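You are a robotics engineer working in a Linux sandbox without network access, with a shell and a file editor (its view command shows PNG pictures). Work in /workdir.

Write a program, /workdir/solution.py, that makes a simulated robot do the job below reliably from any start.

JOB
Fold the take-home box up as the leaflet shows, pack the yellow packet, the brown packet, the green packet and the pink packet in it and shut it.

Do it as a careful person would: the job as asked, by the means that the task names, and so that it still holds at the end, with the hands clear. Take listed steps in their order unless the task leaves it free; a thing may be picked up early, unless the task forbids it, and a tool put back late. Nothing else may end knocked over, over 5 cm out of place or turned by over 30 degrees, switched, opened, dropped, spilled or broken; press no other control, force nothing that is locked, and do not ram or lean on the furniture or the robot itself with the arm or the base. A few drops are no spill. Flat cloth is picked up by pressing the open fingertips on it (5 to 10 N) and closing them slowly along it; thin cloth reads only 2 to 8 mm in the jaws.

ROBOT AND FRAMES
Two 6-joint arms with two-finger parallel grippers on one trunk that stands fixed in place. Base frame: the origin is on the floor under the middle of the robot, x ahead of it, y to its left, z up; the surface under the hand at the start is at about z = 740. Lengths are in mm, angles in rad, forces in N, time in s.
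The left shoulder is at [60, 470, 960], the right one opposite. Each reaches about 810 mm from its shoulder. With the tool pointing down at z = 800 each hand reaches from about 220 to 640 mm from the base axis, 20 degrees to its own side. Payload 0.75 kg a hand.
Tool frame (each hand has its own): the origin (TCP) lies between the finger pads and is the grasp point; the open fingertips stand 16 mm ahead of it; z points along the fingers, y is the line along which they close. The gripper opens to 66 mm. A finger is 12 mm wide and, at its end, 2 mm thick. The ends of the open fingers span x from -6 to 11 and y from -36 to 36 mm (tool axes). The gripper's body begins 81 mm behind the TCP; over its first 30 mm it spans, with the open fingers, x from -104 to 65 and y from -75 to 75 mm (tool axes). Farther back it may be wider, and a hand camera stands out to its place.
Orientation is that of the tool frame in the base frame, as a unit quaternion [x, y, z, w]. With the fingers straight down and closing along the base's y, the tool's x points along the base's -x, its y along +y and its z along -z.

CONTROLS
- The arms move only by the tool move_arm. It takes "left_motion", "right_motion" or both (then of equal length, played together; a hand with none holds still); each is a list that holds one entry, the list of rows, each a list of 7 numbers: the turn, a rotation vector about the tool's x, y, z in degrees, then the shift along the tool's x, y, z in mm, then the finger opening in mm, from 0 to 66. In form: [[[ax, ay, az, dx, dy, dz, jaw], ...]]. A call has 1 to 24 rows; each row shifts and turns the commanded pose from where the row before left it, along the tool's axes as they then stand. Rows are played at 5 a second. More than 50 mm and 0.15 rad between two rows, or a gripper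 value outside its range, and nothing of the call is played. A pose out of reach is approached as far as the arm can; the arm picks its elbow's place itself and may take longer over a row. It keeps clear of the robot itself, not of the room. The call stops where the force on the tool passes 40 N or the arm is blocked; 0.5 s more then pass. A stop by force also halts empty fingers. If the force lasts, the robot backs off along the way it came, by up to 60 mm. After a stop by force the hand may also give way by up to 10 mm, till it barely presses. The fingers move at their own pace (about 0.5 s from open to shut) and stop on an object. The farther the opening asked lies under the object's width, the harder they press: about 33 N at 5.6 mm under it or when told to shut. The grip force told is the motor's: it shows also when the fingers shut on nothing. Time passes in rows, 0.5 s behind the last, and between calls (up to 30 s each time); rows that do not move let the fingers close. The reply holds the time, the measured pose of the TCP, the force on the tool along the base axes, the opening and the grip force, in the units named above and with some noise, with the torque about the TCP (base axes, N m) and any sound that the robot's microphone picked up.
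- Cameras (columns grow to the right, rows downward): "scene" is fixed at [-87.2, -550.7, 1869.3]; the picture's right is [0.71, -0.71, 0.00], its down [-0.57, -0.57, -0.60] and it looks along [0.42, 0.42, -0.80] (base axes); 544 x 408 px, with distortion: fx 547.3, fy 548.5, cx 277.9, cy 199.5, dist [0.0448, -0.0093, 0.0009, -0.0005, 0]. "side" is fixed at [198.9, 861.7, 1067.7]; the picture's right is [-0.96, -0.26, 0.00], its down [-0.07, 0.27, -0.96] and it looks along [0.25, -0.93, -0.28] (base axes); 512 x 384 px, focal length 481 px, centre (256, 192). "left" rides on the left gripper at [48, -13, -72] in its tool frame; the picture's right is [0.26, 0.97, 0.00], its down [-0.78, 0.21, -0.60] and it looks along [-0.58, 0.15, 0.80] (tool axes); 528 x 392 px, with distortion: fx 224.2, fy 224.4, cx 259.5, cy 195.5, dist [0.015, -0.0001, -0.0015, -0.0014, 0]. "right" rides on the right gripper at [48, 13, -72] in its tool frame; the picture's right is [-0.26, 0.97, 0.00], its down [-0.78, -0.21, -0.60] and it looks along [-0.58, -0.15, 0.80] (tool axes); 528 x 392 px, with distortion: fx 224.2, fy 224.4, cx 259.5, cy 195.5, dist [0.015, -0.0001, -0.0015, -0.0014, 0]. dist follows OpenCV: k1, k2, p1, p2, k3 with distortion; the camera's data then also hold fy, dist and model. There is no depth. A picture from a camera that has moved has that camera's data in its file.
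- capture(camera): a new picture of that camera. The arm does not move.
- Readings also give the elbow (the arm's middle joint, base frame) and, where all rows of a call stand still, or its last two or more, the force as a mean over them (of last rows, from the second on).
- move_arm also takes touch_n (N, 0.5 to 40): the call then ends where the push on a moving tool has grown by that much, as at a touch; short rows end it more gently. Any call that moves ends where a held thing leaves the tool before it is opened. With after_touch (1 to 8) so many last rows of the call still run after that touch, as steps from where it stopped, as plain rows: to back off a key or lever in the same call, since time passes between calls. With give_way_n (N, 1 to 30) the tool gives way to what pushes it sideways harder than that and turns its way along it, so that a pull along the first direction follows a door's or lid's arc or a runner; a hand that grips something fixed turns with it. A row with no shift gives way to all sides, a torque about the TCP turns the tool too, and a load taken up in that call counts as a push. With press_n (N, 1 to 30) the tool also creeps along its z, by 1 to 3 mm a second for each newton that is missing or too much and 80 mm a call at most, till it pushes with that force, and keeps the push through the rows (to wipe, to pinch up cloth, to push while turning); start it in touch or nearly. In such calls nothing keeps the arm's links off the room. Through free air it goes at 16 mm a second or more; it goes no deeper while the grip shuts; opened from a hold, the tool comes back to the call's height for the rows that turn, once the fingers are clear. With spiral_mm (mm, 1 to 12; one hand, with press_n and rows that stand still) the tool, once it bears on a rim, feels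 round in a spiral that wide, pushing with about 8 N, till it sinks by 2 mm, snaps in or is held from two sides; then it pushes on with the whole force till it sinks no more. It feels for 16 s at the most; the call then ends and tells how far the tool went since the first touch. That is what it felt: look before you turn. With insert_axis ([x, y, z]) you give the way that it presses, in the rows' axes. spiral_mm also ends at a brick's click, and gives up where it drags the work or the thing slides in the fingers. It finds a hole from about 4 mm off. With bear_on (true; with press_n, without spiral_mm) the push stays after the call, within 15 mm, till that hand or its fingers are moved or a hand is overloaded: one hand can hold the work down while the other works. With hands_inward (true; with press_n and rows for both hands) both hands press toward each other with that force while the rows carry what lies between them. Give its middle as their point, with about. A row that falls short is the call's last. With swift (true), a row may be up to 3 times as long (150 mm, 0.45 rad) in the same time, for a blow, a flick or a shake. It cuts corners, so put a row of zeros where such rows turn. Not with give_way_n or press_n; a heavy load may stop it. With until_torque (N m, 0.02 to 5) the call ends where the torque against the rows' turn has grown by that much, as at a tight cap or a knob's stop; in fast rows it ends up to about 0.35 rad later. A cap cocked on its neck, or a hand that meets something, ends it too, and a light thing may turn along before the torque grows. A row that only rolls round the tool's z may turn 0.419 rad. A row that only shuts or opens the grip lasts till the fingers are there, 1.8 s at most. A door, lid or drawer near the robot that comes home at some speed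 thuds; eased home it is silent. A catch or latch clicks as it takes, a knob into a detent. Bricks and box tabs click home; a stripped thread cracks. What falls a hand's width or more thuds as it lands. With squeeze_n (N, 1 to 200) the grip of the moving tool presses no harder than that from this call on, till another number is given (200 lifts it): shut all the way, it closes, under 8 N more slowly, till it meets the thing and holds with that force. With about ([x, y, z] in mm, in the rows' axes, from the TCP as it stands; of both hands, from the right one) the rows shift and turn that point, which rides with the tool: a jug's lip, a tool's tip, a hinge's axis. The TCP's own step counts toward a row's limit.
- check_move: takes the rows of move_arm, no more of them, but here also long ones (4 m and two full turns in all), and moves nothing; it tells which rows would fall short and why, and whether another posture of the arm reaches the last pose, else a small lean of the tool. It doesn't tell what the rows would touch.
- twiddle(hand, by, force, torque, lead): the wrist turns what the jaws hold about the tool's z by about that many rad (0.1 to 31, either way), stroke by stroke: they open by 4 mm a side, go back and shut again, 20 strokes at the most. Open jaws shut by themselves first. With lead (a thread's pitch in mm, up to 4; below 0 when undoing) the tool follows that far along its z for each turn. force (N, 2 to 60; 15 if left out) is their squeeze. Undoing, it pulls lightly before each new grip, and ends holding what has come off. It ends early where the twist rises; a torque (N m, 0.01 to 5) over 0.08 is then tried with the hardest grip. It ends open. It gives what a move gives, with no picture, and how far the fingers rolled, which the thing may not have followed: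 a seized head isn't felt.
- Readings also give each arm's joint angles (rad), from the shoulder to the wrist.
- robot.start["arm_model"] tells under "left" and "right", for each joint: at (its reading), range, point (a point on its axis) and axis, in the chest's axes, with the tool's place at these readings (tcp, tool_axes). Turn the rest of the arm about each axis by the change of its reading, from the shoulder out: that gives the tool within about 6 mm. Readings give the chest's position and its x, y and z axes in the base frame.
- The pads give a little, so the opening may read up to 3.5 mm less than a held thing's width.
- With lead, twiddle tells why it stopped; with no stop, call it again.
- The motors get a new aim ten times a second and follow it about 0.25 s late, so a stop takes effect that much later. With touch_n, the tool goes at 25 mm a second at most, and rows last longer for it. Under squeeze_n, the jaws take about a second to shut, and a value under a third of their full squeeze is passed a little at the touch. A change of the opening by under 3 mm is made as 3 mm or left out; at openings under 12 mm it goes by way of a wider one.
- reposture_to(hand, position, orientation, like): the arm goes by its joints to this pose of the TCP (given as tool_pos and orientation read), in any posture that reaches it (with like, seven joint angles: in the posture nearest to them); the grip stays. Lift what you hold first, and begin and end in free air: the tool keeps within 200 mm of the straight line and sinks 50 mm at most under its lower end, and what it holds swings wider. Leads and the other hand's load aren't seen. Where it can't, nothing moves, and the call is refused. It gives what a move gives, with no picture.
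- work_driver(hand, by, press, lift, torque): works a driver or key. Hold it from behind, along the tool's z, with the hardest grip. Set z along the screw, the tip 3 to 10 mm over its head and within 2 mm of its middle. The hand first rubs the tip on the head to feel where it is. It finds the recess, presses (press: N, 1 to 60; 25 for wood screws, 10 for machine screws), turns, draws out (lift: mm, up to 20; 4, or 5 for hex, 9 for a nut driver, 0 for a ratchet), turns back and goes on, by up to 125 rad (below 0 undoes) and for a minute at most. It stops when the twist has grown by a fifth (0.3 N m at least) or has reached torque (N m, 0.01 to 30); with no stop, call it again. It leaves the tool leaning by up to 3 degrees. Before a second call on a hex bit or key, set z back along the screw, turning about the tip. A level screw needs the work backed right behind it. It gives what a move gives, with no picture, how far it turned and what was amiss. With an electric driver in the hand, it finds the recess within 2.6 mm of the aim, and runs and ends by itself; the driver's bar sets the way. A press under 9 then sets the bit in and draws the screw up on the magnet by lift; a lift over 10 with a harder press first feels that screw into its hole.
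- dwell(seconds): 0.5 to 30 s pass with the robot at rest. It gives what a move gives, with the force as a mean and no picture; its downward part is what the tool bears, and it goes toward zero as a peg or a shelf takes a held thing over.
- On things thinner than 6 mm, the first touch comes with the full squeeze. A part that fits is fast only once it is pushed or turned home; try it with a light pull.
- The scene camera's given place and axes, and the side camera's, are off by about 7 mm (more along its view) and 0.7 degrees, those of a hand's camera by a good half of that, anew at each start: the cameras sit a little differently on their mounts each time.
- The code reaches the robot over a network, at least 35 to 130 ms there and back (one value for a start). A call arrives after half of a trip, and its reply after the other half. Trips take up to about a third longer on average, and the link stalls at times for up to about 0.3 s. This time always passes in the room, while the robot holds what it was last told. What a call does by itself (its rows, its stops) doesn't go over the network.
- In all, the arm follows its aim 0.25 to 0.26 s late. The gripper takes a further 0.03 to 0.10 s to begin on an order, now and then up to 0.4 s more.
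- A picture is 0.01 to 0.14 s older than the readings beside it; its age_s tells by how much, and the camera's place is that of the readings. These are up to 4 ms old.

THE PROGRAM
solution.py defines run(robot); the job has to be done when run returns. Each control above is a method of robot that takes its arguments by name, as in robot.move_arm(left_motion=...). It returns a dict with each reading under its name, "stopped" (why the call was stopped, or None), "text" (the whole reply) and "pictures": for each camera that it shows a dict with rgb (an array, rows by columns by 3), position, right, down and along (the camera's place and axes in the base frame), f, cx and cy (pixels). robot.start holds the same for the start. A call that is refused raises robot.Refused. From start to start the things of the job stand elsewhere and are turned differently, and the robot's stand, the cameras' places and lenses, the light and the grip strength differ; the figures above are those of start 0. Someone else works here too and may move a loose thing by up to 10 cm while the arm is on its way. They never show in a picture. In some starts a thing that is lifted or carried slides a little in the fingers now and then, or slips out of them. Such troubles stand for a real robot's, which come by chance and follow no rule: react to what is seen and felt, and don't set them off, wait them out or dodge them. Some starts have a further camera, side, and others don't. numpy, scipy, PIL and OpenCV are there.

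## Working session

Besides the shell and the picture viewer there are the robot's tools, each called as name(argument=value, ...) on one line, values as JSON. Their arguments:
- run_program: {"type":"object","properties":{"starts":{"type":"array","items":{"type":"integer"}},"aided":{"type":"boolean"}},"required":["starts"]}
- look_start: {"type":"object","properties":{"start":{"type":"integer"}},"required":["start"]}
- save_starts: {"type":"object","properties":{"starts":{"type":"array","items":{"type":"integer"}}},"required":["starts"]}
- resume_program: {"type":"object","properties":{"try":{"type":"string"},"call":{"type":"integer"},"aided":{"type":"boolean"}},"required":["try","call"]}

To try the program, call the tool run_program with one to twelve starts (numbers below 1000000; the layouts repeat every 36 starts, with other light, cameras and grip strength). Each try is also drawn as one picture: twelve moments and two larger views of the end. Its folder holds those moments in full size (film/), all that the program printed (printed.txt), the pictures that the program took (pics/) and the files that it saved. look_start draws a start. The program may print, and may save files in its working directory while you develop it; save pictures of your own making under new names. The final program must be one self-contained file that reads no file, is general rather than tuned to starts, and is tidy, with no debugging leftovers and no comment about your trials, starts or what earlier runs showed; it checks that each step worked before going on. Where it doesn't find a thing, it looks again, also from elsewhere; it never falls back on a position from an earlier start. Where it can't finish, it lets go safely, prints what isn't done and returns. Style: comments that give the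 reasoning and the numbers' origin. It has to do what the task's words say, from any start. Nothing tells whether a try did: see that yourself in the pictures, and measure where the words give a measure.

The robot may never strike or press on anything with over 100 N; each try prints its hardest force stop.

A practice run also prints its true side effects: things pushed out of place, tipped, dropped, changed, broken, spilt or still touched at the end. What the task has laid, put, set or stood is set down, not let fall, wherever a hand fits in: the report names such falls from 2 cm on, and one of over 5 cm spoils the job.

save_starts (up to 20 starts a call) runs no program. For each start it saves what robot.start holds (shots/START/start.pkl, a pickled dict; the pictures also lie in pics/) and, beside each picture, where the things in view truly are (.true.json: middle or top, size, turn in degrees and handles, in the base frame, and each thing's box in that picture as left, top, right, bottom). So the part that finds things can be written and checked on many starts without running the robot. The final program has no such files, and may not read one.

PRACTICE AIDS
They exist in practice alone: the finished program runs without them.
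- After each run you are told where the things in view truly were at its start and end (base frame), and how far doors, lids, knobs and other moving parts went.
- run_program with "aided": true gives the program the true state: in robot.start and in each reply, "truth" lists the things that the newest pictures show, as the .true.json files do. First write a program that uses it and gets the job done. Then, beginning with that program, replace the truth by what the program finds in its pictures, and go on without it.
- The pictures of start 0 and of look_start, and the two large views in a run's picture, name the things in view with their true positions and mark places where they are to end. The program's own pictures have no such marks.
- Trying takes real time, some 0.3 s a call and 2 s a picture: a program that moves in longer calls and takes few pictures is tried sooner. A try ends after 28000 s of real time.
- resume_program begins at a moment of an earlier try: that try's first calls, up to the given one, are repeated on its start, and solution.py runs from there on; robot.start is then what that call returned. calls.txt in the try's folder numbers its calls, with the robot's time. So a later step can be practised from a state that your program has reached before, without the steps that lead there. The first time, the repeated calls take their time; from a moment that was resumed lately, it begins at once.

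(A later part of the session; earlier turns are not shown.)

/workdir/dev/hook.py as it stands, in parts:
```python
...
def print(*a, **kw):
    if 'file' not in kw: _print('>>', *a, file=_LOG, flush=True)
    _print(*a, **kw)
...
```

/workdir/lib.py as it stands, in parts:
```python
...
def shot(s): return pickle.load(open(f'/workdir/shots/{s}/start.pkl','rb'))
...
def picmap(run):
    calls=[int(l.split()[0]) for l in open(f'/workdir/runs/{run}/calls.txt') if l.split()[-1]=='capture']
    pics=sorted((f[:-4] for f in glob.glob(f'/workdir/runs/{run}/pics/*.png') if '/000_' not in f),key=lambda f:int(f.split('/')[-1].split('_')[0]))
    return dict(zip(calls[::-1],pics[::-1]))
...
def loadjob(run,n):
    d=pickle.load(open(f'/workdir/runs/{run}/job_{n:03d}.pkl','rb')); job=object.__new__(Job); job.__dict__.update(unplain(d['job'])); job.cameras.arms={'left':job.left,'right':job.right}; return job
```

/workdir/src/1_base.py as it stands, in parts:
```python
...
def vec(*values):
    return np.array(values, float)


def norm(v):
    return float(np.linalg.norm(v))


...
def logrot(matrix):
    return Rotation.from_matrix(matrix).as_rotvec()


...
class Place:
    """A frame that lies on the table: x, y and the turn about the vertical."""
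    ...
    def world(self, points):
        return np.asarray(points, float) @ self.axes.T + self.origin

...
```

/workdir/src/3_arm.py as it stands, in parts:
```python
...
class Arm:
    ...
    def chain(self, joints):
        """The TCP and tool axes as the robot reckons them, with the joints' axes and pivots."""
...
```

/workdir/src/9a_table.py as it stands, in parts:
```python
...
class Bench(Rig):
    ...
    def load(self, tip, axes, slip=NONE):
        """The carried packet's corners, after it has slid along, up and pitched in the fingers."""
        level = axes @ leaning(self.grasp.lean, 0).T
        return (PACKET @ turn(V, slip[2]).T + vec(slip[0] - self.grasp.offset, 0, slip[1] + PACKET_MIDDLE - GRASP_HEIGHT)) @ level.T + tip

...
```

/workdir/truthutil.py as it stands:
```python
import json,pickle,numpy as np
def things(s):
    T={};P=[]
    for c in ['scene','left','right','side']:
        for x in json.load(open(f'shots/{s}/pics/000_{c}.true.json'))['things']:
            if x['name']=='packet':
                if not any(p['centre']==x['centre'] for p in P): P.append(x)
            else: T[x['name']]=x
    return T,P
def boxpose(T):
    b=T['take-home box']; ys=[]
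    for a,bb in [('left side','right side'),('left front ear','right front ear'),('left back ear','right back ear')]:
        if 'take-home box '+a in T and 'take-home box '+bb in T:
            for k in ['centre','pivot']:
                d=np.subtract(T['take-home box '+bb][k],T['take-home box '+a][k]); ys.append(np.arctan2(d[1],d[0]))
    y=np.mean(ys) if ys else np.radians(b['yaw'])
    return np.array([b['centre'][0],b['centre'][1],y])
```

resume_program(try="070_start26", call=109, aided=true)

```text
start 26: the program ran to its end; ended at 244 s after 141 calls; force stops 0; side effects: none; picture: runs/071_start26/film.png
truly, at the start (base frame, mm): take-home box middle [354.0, 75.0, 741.0], turned 5.0 degrees; packet middle [329.0, -146.0, 754.0], turned -90.0 degrees; take-home box inside top [353.0, 77.0, 743.0], turned 5.0 degrees; packet middle [383.0, -187.0, 752.0], turned -91.0 degrees; packet middle [438.0, -243.0, 752.0], turned 90.0 degrees; packet middle [558.0, -193.0, 752.0], turned -85.0 degrees; take-home box back wall middle [344.0, 183.0, 741.0], turned to -0.0 degrees (shut 90.0, open 0.0); take-home box left side middle [241.0, 65.0, 741.0], turned to 0.0 degrees (shut 90.0, open 0.0); take-home box left back ear middle [231.0, 172.0, 741.0], turned to 0.0 degrees (shut 90.0, open 0.0); take-home box right side middle [466.0, 85.0, 741.0], turned to 0.0 degrees (shut 90.0, open 0.0); take-home box front wall middle [364.0, -33.0, 741.0], turned to -0.0 degrees (shut 90.0, open 0.0); take-home box right back ear middle [456.0, 193.0, 741.0], turned to 0.0 degrees (shut 90.0, open 0.0); take-home box wall top middle [366.0, -58.0, 741.0], turned to -0.0 degrees (shut 90.0, open 0.0); take-home box left front ear middle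 [251.0, -45.0, 741.0], turned to -0.0 degrees (shut 90.0, open 0.0); take-home box lid middle [334.0, 285.0, 741.0], turned to 0.0 degrees (shut 90.0, open 0.0); take-home box inner wall middle [368.0, -82.0, 741.0], turned to -0.0 degrees (shut 90.0, open 0.0)
truly, at the end (base frame, mm): take-home box middle [400.0, -3.0, 742.0], turned 1.0 degrees; packet middle [285.0, -210.0, 752.0], turned -46.0 degrees; take-home box inside top [400.0, -2.0, 743.0], turned 1.0 degrees; packet middle [428.0, -226.0, 752.0], turned -165.0 degrees; packet middle [433.0, -290.0, 752.0], turned 0.0 degrees; packet middle [558.0, -193.0, 752.0], turned -85.0 degrees; take-home box lid middle [396.0, 208.0, 741.0], turned to 0.0 degrees (shut 90.0, open 0.0); take-home box left front ear middle [289.0, -116.0, 742.0], turned to 0.0 degrees (shut 90.0, open 0.0); take-home box front wall middle [402.0, -111.0, 742.0], turned to -0.0 degrees (shut 90.0, open 0.0); take-home box wall top middle [402.0, -136.0, 742.0], turned to 0.7 degrees (shut 90.0, open 0.0); take-home box left lid wing middle [292.0, 209.0, 742.0], turned to 0.2 degrees (shut 90.0, open 0.0); take-home box inner wall middle [403.0, -161.0, 742.0], turned to 0.1 degrees (shut 90.0, open 0.0); take-home box lid flap middle [394.0, 307.0, 742.0], turned to 0.2 degrees (shut 90.0, open 0.0); take-home box back wall middle [398.0, 105.0, 742.0], turned to -0.1 degrees (shut 90.0, open 0.0); take-home box left side middle [287.0, -5.0, 742.0], turned to 0.0 degrees (shut 90.0, open 0.0); take-home box left back ear middle [285.0, 102.0, 742.0], turned to 0.0 degrees (shut 90.0, open 0.0)
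truly, parts that move: take-home box back wall turns from 90 (shut) to 0 (open) degrees: -0 at the start, -0.1 to -0 on the way, -0.1 at the end; take-home box left side turns from 90 (shut) to 0 (open) degrees: 0 at the start, 0 to 0 on the way, 0 at the end; take-home box left back ear turns from 90 (shut) to 0 (open) degrees: 0 at the start, 0 to 0 on the way, 0 at the end; take-home box right side turns from 90 (shut) to 0 (open) degrees: 0 at the start, 0 to 0 on the way, 0 at the end; take-home box front wall turns from 90 (shut) to 0 (open) degrees: -0 at the start, -0.1 to -0 on the way, -0 at the end; take-home box right back ear turns from 90 (shut) to 0 (open) degrees: 0 at the start, 0 to 0 on the way, 0 at the end; take-home box wall top turns from 90 (shut) to 0 (open) degrees: -0 at the start, -0 to 0.7 on the way, 0.7 at the end; take-home box left front ear turns from 90 (shut) to 0 (open) degrees: -0 at the start, -0 to -0 on the way, 0 at the end
STOPPED by hook
calls 250 t244 steps 7 last: calibrate the arms | T[400 -3 1]
```

```bash
cd /workdir && grep -E "^pitch" runs/071_start26/log.txt | awk '{k=$1" "$2" "$3" "$4" "$5" "$6; $1=$2=$3=$4=$5=$6=""; if (k==p && n==1) {print k, a, "|", $0; n=0} else {a=$0; p=k; n=1}}' | sed 's/  */ /g' | cut -c1-210
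```

```text
pitch 25 side 0 spin 0 left j [0.70 -0.01 2.10 -0.03 0.63 -0.06] dp [-1 -3 1] wrist [-0.6 0.1 0.8] | right j [0.91 0.14 1.90 -0.03 0.67 -0.01] dp [-1 -1 -1] wrist [0.1 -0.1 -0.2]
pitch 12 side 0 spin 0 left j [0.70 0.10 1.90 -0.02 0.94 -0.07] dp [4 -1 3] wrist [0.8 0.6 -0.1] | right j [0.90 0.26 1.67 -0.01 1.00 -0.00] dp [-7 1 -3] wrist [-1.2 -0.6 0.4]
pitch 5 side 0 spin 0 left j [0.70 0.17 1.79 -0.02 1.10 -0.06] dp [3 1 1] wrist [0.7 0.2 -0.2] | right j [0.90 0.34 1.54 -0.02 1.18 -0.01] dp [-8 1 -3] wrist [-1.3 -0.6 0.4]
pitch 0 side 0 spin 0 left j [0.70 0.23 1.70 -0.02 1.22 -0.07] dp [3 1 1] wrist [0.7 0.2 -0.2] | right j [0.90 0.39 1.45 -0.02 1.29 -0.01] dp [-7 1 -3] wrist [-1.1 -0.6 0.3]
pitch -5 side 0 spin 0 left j [0.70 0.29 1.62 -0.02 1.33 -0.06] dp [3 2 1] wrist [0.6 0.2 -0.2] | right j [0.90 0.46 1.34 -0.02 1.42 -0.01] dp [-5 0 -2] wrist [-0.7 -0.4 0.1]
pitch -10 side 0 spin 0 left j [0.70 0.36 1.53 -0.02 1.45 -0.07] dp [3 2 1] wrist [0.6 0.2 -0.1] | right j [0.90 0.53 1.24 -0.02 1.54 -0.00] dp [-2 0 -2] wrist [-0.5 -0.2 -0.0]
pitch -20 side 0 spin 0 left j [0.70 0.48 1.36 -0.02 1.66 -0.07] dp [4 3 0] wrist [0.7 0.1 -0.3] | right j [0.90 0.68 1.00 -0.02 1.80 -0.01] dp [-5 0 -3] wrist [-0.9 -0.5 0.1]
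pitch -10 side 0 spin 0 left j [0.70 0.36 1.53 -0.02 1.45 -0.07] dp [3 1 1] wrist [0.6 0.2 -0.1] | right j [0.90 0.54 1.23 -0.02 1.56 -0.01] dp [-3 -0 -3] wrist [-0.7 -0.4 0.1]
pitch -5 side 0 spin 0 left j [0.70 0.29 1.62 -0.02 1.33 -0.07] dp [3 2 1] wrist [0.6 0.2 -0.1] | right j [0.90 0.46 1.34 -0.02 1.43 -0.01] dp [-4 -0 -2] wrist [-0.6 -0.4 -0.1]
pitch 0 side 0 spin 0 left j [0.70 0.23 1.71 -0.01 1.22 -0.07] dp [3 1 1] wrist [0.7 0.2 -0.2] | right j [0.90 0.40 1.45 -0.01 1.30 -0.00] dp [-7 1 -3] wrist [-1.1 -0.6 0.3]
pitch 5 side 0 spin 0 left j [0.70 0.18 1.78 -0.02 1.11 -0.07] dp [3 2 1] wrist [0.8 0.2 -0.3] | right j [0.90 0.34 1.54 -0.02 1.18 -0.02] dp [-8 1 -3] wrist [-1.2 -0.6 0.4]
pitch 12 side 0 spin 0 left j [0.70 0.10 1.90 -0.02 0.95 -0.06] dp [4 -0 3] wrist [0.8 0.6 -0.1] | right j [0.90 0.26 1.68 -0.02 1.00 -0.01] dp [-7 1 -3] wrist [-1.2 -0.6 0.4]
pitch 25 side 0 spin 0 left j [0.70 -0.02 2.10 -0.02 0.63 -0.07] dp [-2 -2 0] wrist [-0.7 -0.1 0.8] | right j [0.90 0.14 1.90 -0.03 0.67 0.01] dp [-1 -1 -2] wrist [0.2 -0.2 -0.2]
pitch 25 side 0 spin 160 left j [0.70 -0.02 2.13 -0.02 0.61 2.72] dp [4 -2 -0] wrist [0.7 0.7 -0.6] | right j [0.90 0.13 1.93 -0.02 0.65 2.78] dp [-3 -7 -2] wrist [0.5 -1.5 -0.3]
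pitch 12 side 0 spin 160 left j [0.70 0.09 1.93 -0.02 0.93 2.73] dp [3 -2 -1] wrist [0.4 0.6 -0.4] | right j [0.90 0.24 1.71 -0.02 0.98 2.79] dp [4 -6 -0] wrist [1.4 -0.4 -0.4]
pitch 5 side 0 spin 160 left j [0.69 0.15 1.81 -0.02 1.09 2.73] dp [2 -0 -1] wrist [0.5 0.1 -0.2] | right j [0.90 0.32 1.58 -0.02 1.16 2.79] dp [0 -7 0] wrist [0.7 -1.1 -0.3]
pitch 0 side 0 spin 160 left j [0.69 0.21 1.73 -0.01 1.22 2.73] dp [-1 6 1] wrist [1.0 -0.9 0.1] | right j [0.90 0.38 1.48 -0.02 1.28 2.78] dp [0 -6 0] wrist [0.6 -1.0 -0.3]
pitch -5 side 0 spin 160 left j [0.69 0.27 1.65 -0.02 1.33 2.73] dp [1 6 1] wrist [1.2 -0.8 0.2] | right j [0.90 0.44 1.38 -0.01 1.41 2.79] dp [-0 -6 0] wrist [0.5 -1.0 -0.3]
pitch -10 side 0 spin 160 left j [0.69 0.33 1.57 -0.01 1.43 2.72] dp [2 7 1] wrist [1.4 -0.6 0.2] | right j [0.90 0.51 1.28 -0.02 1.53 2.79] dp [4 -7 1] wrist [1.3 -0.6 -0.1]
pitch -20 side 0 spin 160 left no fit | right no fit
pitch -10 side 0 spin 160 left j [0.69 0.33 1.56 -0.02 1.44 2.72] dp [2 7 1] wrist [1.4 -0.7 0.3] | right j [0.90 0.51 1.27 -0.02 1.54 2.78] dp [4 -7 1] wrist [1.3 -0.6 -0.1]
pitch -5 side 0 spin 160 left j [0.69 0.27 1.66 -0.02 1.32 2.72] dp [1 6 1] wrist [1.2 -0.8 0.2] | right j [0.90 0.44 1.38 -0.02 1.41 2.78] dp [-0 -6 1] wrist [0.5 -1.0 -0.3]
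pitch 0 side 0 spin 160 left j [0.69 0.21 1.73 -0.03 1.21 2.73] dp [-0 6 1] wrist [0.9 -0.9 0.1] | right j [0.90 0.38 1.49 -0.01 1.28 2.77] dp [-0 -6 0] wrist [0.5 -0.9 -0.3]
pitch 5 side 0 spin 160 left j [0.69 0.15 1.82 -0.01 1.10 2.73] dp [2 -0 -1] wrist [0.5 0.2 -0.2] | right j [0.90 0.32 1.58 -0.03 1.16 2.79] dp [1 -6 0] wrist [0.8 -1.0 -0.3]
pitch 12 side 0 spin 160 left j [0.69 0.08 1.93 -0.02 0.94 2.72] dp [3 -1 -1] wrist [0.5 0.6 -0.3] | right j [0.90 0.24 1.71 -0.02 0.98 2.79] dp [4 -6 0] wrist [1.4 -0.4 -0.4]
pitch 25 side 0 spin 160 left j [0.69 -0.03 2.13 -0.02 0.61 2.72] dp [4 -1 -0] wrist [0.7 0.6 -0.5] | right j [0.90 0.13 1.93 -0.02 0.66 2.79] dp [-3 -7 -2] wrist [0.4 -1.5 -0.3]
pitch 25 side 0 spin 90 left j [0.68 -0.02 2.11 -0.01 0.63 1.48] dp [-1 0 -2] wrist [-0.0 -0.3 0.2] | right j [0.89 0.13 1.91 -0.01 0.66 1.55] dp [-2 -1 -3] wrist [-0.4 -0.6 0.1]
pitch 12 side 0 spin 90 left j [0.68 0.10 1.91 -0.02 0.95 1.50] dp [-2 0 -2] wrist [-0.2 -0.4 0.2] | right j [0.89 0.25 1.69 -0.02 0.99 1.56] dp [-2 -2 -3] wrist [-0.4 -0.7 0.1]
pitch 5 side 0 spin 90 left j [0.68 0.16 1.80 -0.01 1.10 1.49] dp [-2 4 -1] wrist [0.4 -0.7 -0.4] | right j [0.89 0.33 1.56 -0.01 1.17 1.55] dp [-2 -2 -3] wrist [-0.2 -0.7 0.0]
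pitch 0 side 0 spin 90 left j [0.69 0.22 1.72 -0.02 1.22 1.49] dp [-2 3 -1] wrist [0.2 -0.5 -0.3] | right j [0.89 0.38 1.47 -0.02 1.29 1.55] dp [-1 -3 -2] wrist [0.0 -0.7 -0.1]
pitch -5 side 0 spin 90 left j [0.69 0.28 1.64 -0.02 1.33 1.50] dp [1 -8 -1] wrist [-1.1 0.9 0.3] | right j [0.90 0.45 1.37 -0.02 1.41 1.56] dp [-0 -4 -2] wrist [0.3 -0.8 -0.1]
pitch -10 side 0 spin 90 left j [0.69 0.34 1.55 -0.01 1.44 1.49] dp [-1 -9 -2] wrist [-1.6 1.0 0.4] | right j [0.90 0.52 1.26 -0.02 1.53 1.55] dp [1 -4 -1] wrist [0.5 -0.7 -0.1]
pitch -20 side 0 spin 90 left j [0.69 0.47 1.38 -0.02 1.65 1.50] dp [3 -2 -3] wrist [-0.0 0.7 0.7] | right j [0.90 0.67 1.03 -0.02 1.79 1.56] dp [3 -1 -2] wrist [0.4 0.1 0.1]
pitch -10 side 0 spin 90 left j [0.69 0.34 1.55 -0.02 1.44 1.50] dp [-1 -10 -2] wrist [-1.6 1.0 0.4] | right j [0.90 0.53 1.25 -0.02 1.55 1.55] dp [1 -4 -1] wrist [0.4 -0.7 -0.1]
pitch -5 side 0 spin 90 left j [0.69 0.28 1.64 -0.02 1.32 1.49] dp [-0 -1 -1] wrist [-0.2 0.1 0.1] | right j [0.90 0.45 1.37 -0.02 1.41 1.56] dp [0 -4 -1] wrist [0.3 -0.7 -0.1]
pitch 0 side 0 spin 90 left j [0.69 0.22 1.72 -0.01 1.22 1.49] dp [-2 3 -1] wrist [0.1 -0.6 -0.3] | right j [0.90 0.39 1.47 -0.02 1.29 1.55] dp [-0 -3 -2] wrist [0.1 -0.7 -0.0]
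pitch 5 side 0 spin 90 left j [0.69 0.17 1.79 -0.02 1.11 1.50] dp [-2 4 -1] wrist [0.4 -0.6 -0.4] | right j [0.90 0.33 1.56 -0.01 1.17 1.55] dp [-1 -2 -3] wrist [-0.2 -0.7 0.0]
pitch 12 side 0 spin 90 left j [0.69 0.09 1.92 -0.01 0.94 1.50] dp [-2 -0 -2] wrist [-0.2 -0.4 0.2] | right j [0.90 0.25 1.69 -0.02 1.00 1.56] dp [-2 -2 -3] wrist [-0.3 -0.7 0.1]
pitch 25 side 0 spin 90 left j [0.68 -0.02 2.12 -0.01 0.62 1.49] dp [-1 -0 -2] wrist [-0.1 -0.3 0.2] | right j [0.90 0.13 1.92 -0.01 0.65 1.55] dp [-1 -1 -3] wrist [-0.4 -0.6 0.1]
pitch 20 side 25 spin 160 left j [0.95 0.07 2.04 -0.69 0.89 3.03] dp [7 -4 0] wrist [1.5 0.9 -0.9] | right j [0.68 0.22 1.83 0.61 0.91 2.29] dp [4 -0 -2] wrist [0.2 0.8 0.3]
pitch 20 side 10 spin 160 left j [0.80 0.02 2.05 -0.31 0.77 2.99] dp [4 -1 0] wrist [1.0 0.6 -0.8] | right j [0.81 0.17 1.85 0.25 0.80 2.57] dp [5 -2 -1] wrist [1.0 0.5 -0.3]
pitch 20 side 0 spin 160 left j [0.70 0.01 2.05 -0.02 0.74 2.74] dp [4 -2 -0] wrist [0.5 0.8 -0.4] | right j [0.90 0.17 1.85 -0.02 0.78 2.78] dp [-2 -7 -1] wrist [0.5 -1.5 -0.3]
pitch 20 side -10 spin 160 left j [0.58 0.02 2.05 0.29 0.78 2.45] dp [4 -3 -1] wrist [0.0 0.8 -0.0] | right j [1.00 0.18 1.84 -0.30 0.81 3.01] dp [-1 -9 -1] wrist [0.2 -1.7 0.3]
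pitch 20 side -25 spin 160 left j [0.44 0.08 2.04 0.64 0.89 2.15] dp [-3 -2 -1] wrist [-0.1 -0.2 -0.3] | right j [1.11 0.22 1.83 -0.63 0.91 3.01] dp [-3 -7 0] wrist [-0.8 -1.4 1.0]
pitch 20 side -10 spin 160 left j [0.59 0.02 2.05 0.27 0.76 2.46] dp [4 -3 -0] wrist [-0.0 0.9 0.0] | right j [0.99 0.18 1.84 -0.29 0.81 3.00] dp [-1 -8 -0] wrist [0.2 -1.6 0.2]
pitch 20 side 0 spin 160 left j [0.70 0.01 2.05 -0.02 0.74 2.73] dp [4 -2 -0] wrist [0.6 0.9 -0.5] | right j [0.90 0.17 1.85 -0.02 0.78 2.79] dp [-1 -6 -1] wrist [0.6 -1.1 -0.4]
pitch 20 side 10 spin 160 left j [0.80 0.02 2.05 -0.32 0.77 2.99] dp [4 -1 -0] wrist [1.0 0.4 -0.7] | right j [0.81 0.17 1.84 0.26 0.80 2.56] dp [4 -3 -1] wrist [1.0 0.4 -0.4]
```

```bash
cd /workdir && cat > t30.py <<'E'
from lib import *
ref=None
for n in (14,17,20,23,25,30,32,35,38,53,55,62):
    fs=glob.glob(f'runs/070_start29/pk_{n:03d}_green.pkl')
    if not fs: continue
    d=pickle.load(open(fs[0],'rb'))
    for v in d['views']:
        if v['camera']=='right':
            j,p,a=v['told']; ref=a if ref is None else ref
            print(n,j,p,np.degrees(logrot(a@ref.T)))
print(shot(29)['arm_model']['right']['range'])
E
python3 t30.py; python3 lg.py 070_start29 50 66 | cut -c1-150
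```

```text
14 [0.13 0.19 1.48 0.36 1.44 1.65] [ 43.9   13.01 -89.07] [0. 0. 0.]
14 [ 0.86  0.23  1.44 -0.08  1.41  0.87] [ 44.5   12.09 -88.69] [-0.    0.08 -0.1 ]
14 [0.67 0.31 1.66 0.57 0.77 2.08] [ 44.61  12.78 -89.46] [ 0.01  0.03 -0.05]
14 [0.93 0.33 1.64 0.02 0.81 0.95] [ 44.3   12.51 -89.34] [-0.16  0.04  0.02]
17 [0.62 1.01 0.5  0.1  1.68 0.63] [ 44.65  12.59 -88.71] [-0.1   0.03 -0.09]
20 [ 0.73  0.68  1.15 -0.14  1.12 -2.37] [ 45.31  13.12 -89.39] [ 0.09  0.16 -0.09]
23 [0.62 1.05 0.43 0.09 1.72 0.63] [ 44.27  12.27 -89.38] [-0.07  0.11  0.06]
25 [0.63 1.06 0.75 0.09 1.45 0.62] [ 44.48  12.94 -92.53] [-0.33 -0.4  -0.17]
30 [0.29 0.01 1.92 0.55 0.99 1.7 ] [ 44.6   13.16 -89.11] [-0.03  0.05 -0.09]
32 [0.62 1.02 0.46 0.08 1.71 0.63] [ 44.29  12.19 -89.61] [-0.1  -0.11 -0.07]
35 [ 0.74  0.66  1.17 -0.14  1.1  -2.37] [ 45.06  13.85 -89.16] [-0.05  0.03  0.03]
38 [0.62 1.04 0.45 0.09 1.71 0.62] [ 44.38  11.93 -89.44] [-0.09 -0.   -0.01]
53 [0.62 1.08 0.41 0.07 1.76 0.64] [ 44.86  12.3  -89.33] [-0.03  0.01 -0.1 ]
55 [0.63 1.02 0.73 0.09 1.47 0.62] [ 44.47  12.62 -90.46] [-0.27 -0.26 -0.05]
62 [0.62 1.01 0.49 0.07 1.68 0.64] [ 44.69  11.63 -85.22] [ 0.36  0.57 -0.02]
[[-3.05433, 3.05433], [-1.81514, 1.22173], [0.0, 0.0], [0.03491, 3.10669], [-3.05433, 3.05433], [-1.8326, 2.19911], [-3.05433, 3.05433]]
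  LOOK 51 q=0.87 [418.8 66.0 -11.8] err[1.8 -1.0 -0.8] 
  PACKET 51 yellow [334 -279 114] 0.91 err[-1 6 -1] z12 tilt0
  PACKET 51 brown [705 -200 88] 0.76 err[-1 -2 -0] z12 tilt0
  PACKET 51 green [497 -137 0] 0.96 err[-0 0 -1] z12 tilt0
  PACKET 51 pink [545 -225 35] 0.97 err[-2 1 -1] z12 tilt0
STEP call 51 t79 move the green packet aside 
     MISS 52 right 29 [510 -137 868]
52 t82 travel:1471 R[124 -188 118]d[-7 -8 -10]F[6 7 0]w66   
  PACKET 53 green [499 -136 0] 0.94 err[2 1 -1] z12 tilt0
  PACKET 53 yellow [306 -322 -1] 0.00 err[-29 -37 64] z12 tilt0
  PACKET 53 brown [710 -200 88] 0.96 err[4 -2 -0] z12 tilt0
  PACKET 53 green [499 -136 0] 0.94 err[2 1 -1] z12 tilt0
  PACKET 53 pink [548 -225 35] 0.90 err[1 1 -1] z12 tilt0
54 t84 travel:1471 R[117 -182 58]d[-2 -1 -1]F[6 7 -2]w66   
  PACKET 55 green [458 -150 -2] 0.37 err[-39 -13 -3] z12 tilt0
  PACKET 55 yellow [471 -460 0] 0.00 err[136 -175 65] z12 tilt0
  PACKET 55 brown [635 -216 89] 0.43 err[-71 -18 1] z12 tilt0
  PACKET 55 green [458 -150 -2] 0.37 err[-39 -13 -3] z12 tilt0
  PACKET 55 pink [518 -226 37] 0.45 err[-29 0 1] z12 tilt0
56 t86 stand_by:1364 R[121 -179 114]d[2 3 4]F[7 7 0]w66   
57 t89 stand_by:1367    
  PACKET 60 yellow [332 -289 114] 0.93 err[-3 -4 -1] z12 tilt0
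  PACKET 60 brown [706 -203 89] 0.73 err[0 -5 1] z12 tilt0
  PACKET 60 green [496 -140 0] 0.96 err[-1 -3 -1] z12 tilt0
  PACKET 60 pink [546 -230 35] 0.95 err[-1 -4 -1] z12 tilt0
61 t94 travel:1471 R[130 -181 131]d[1 3 3]F[-6 -6 0]w66   
  PACKET 62 green [510 -128 0] 0.99 err[13 9 -1] z12 tilt0
  PACKET 62 yellow [318 -320 -0] 0.00 err[-17 -35 65] z12 tilt0
  PACKET 62 brown [760 -192 82] 0.96 err[54 6 -6] z12 tilt0
  PACKET 62 green [510 -128 0] 0.99 err[13 9 -1] z12 tilt0
  PACKET 62 pink [563 -227 33] 0.90 err[16 -1 -3] z12 tilt0
     MISS 63 right 95 [522 -128 868]
     !! 63 stopped in row 6 (right hand): the force on the tool passed its limit at 40 N (the readings are from after the stop); t
63 t96 travel:1471 R[98 -211 142]d[-42 -42 14]F[1 0 0]w66   
>> Trouble when trying to move the green packet aside: stopped in row 6 (right hand): the force on the tool passed its limit at 40 N (the readings are
64 t97 withdraw:2273    
     MISS 65 right 14 [472 -161 882]
65 t98 withdraw:2273 R[94 -215 134]d[-4 -4 -8]F[8 7 1]w66   
     MISS 66 right 128 [489 -155 928]
     !! 66 stopped in row 4 (right hand): the force on the tool passed its limit at 40 N (the readings are from after the stop); t
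66 t100 withdraw:2275 R[87 -222 117]d[-27 -19 -71]F[4 6 0]w66   
>> While withdrawing: stopped in row 4 (right hand): the force on the tool passed its limit at 40 N (the readings are from after the stop); the comman
```

```bash
cd /workdir && cat > t30.py <<'E'
from lib import *
job=loadjob('070_start29',14)
B=Place(417,67,-11)
G=Place(497,-137,0)
W=np.array([B.world(vec(94.3,-138.7,3)),B.world(vec(123.3,-138.7,3)),B.world(vec(94.3,-83.2,3)),vec(706,-198,757),vec(547,-226,757),G.world(vec(68,0,12)),G.world(vec(-68,0,12))])
px={17:[(336,100),(336,133),(413,92),(268,323),(198,202),(297,205),(262,36)],
    23:[(849-528,82),(848-528,117),(918-528,76),(785-528,294),(716-528,180),(812-528,185),(775-528,17)],
    25:[(307,58),(309,105),(936-528,443-392),(234,330),(122,200),(260,205)]}
for n,p in px.items():
    r=[v for v in pickle.load(open(f'runs/070_start29/pk_{n:03d}_green.pkl','rb'))['views']][0]
    f=picmap('070_start29')[n]; J=json.load(open(f+'.json')); K=np.array([[J['f'],0,J['cx']],[0,J['fy'],J['cy']],[0,0,1]])
    R0=r['axes'].T; ok,rv,tv=cv2.solvePnP(W[:len(p)],np.array(p,float),K,np.array(J['dist'],float),cv2.Rodrigues(R0)[0],(-R0@r['position']).reshape(3,1),True)
    R=cv2.Rodrigues(rv)[0]; pos=-R.T@tv.ravel()
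    e=cv2.projectPoints(W[:len(p)],rv,tv,K,np.array(J['dist'],float))[0].reshape(-1,2)-p
    print(n,'dp',pos-r['position'],'rot',np.degrees(logrot(R.T@r['axes'].T)),'res',abs(e).max())
    _,_,spin,piv=job.right.chain(r['told'][0]); print(spin[[1,4]],piv[[1,2,4]],r['position'])
E
python3 t30.py
```

```text
17 dp [  6.59   1.16 -10.39] rot [-3.84  6.77  0.32] res 2.9109220194076926
[[-0.58  0.82  0.  ]
 [-0.58  0.81  0.1 ]] [[  60.1  -469.7   960.1 ]
 [ 292.65 -304.32 1070.07]
 [ 536.75 -130.86 1088.04]] [ 475.92 -127.05  958.76]
23 dp [5.8  6.33 7.87] rot [-1.99  1.82  0.9 ] res 3.996786662593081
[[-0.58  0.81  0.  ]
 [-0.58  0.81  0.09]] [[  60.1  -469.7   960.1 ]
 [ 296.27 -301.04 1056.55]
 [ 539.6  -127.39 1081.69]] [ 477.68 -126.77  953.48]
25 dp [20.65  7.75 30.96] rot [ 4.13 -3.96  2.27] res 5.948845363664418
[[-0.59  0.81  0.  ]
 [-0.57  0.82  0.09]] [[  60.1  -469.7   960.1 ]
 [ 294.72 -298.57 1055.96]
 [ 530.66 -126.61  986.96]] [ 465.76 -127.01  863.84]
```

```bash
cd /workdir && cat > t30.py <<'E'
import glob,pickle,numpy as np
np.set_printoptions(suppress=True,precision=2,linewidth=200)
rows={}
for f in sorted(glob.glob('runs/06[4-9]*/pk_*.pkl')+glob.glob('runs/070*/pk_*.pkl')):
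    d=pickle.load(open(f,'rb'))
    if len(d['views'])!=1 or d['views'][0]['camera']!='right' or not d['truth'] or d['truth']['centre'][2]>756: continue
    v=d['views'][0]; c=np.array(d['truth']['centre'])
    if np.linalg.norm((v['position']-c)[:2])>110 or d['got'][1]<0.25: continue
    key=f.rsplit('_',1)[0]
    e=np.linalg.norm(d['got'][0][:2]-c[:2])
    if key not in rows or d['got'][1]>rows[key][2]: rows[key]=(v['told'][0],e,d['got'][1])
print(len(rows))
J=np.array([r[0] for r in rows.values()]); E=np.array([r[1] for r in rows.values()])
for lo,hi in ((0,.55),(.55,.7),(.7,.85),(.85,1),(1,1.3),(1.3,3)):
    m=(J[:,2]>=lo)&(J[:,2]<hi); print(lo,hi,m.sum(),np.percentile(E[m],[50,90,100]))
for k,r in rows.items():
    if r[1]>8 or r[0][2]<0.72: print(k[5:],r[0],'err %.0f share %.2f'%r[1:])
E
python3 t30.py
```

```text
Traceback (most recent call last):
  File "/workdir/t30.py", line 5, in <module>
    d=pickle.load(open(f,'rb'))
EOFError: Ran out of input
```

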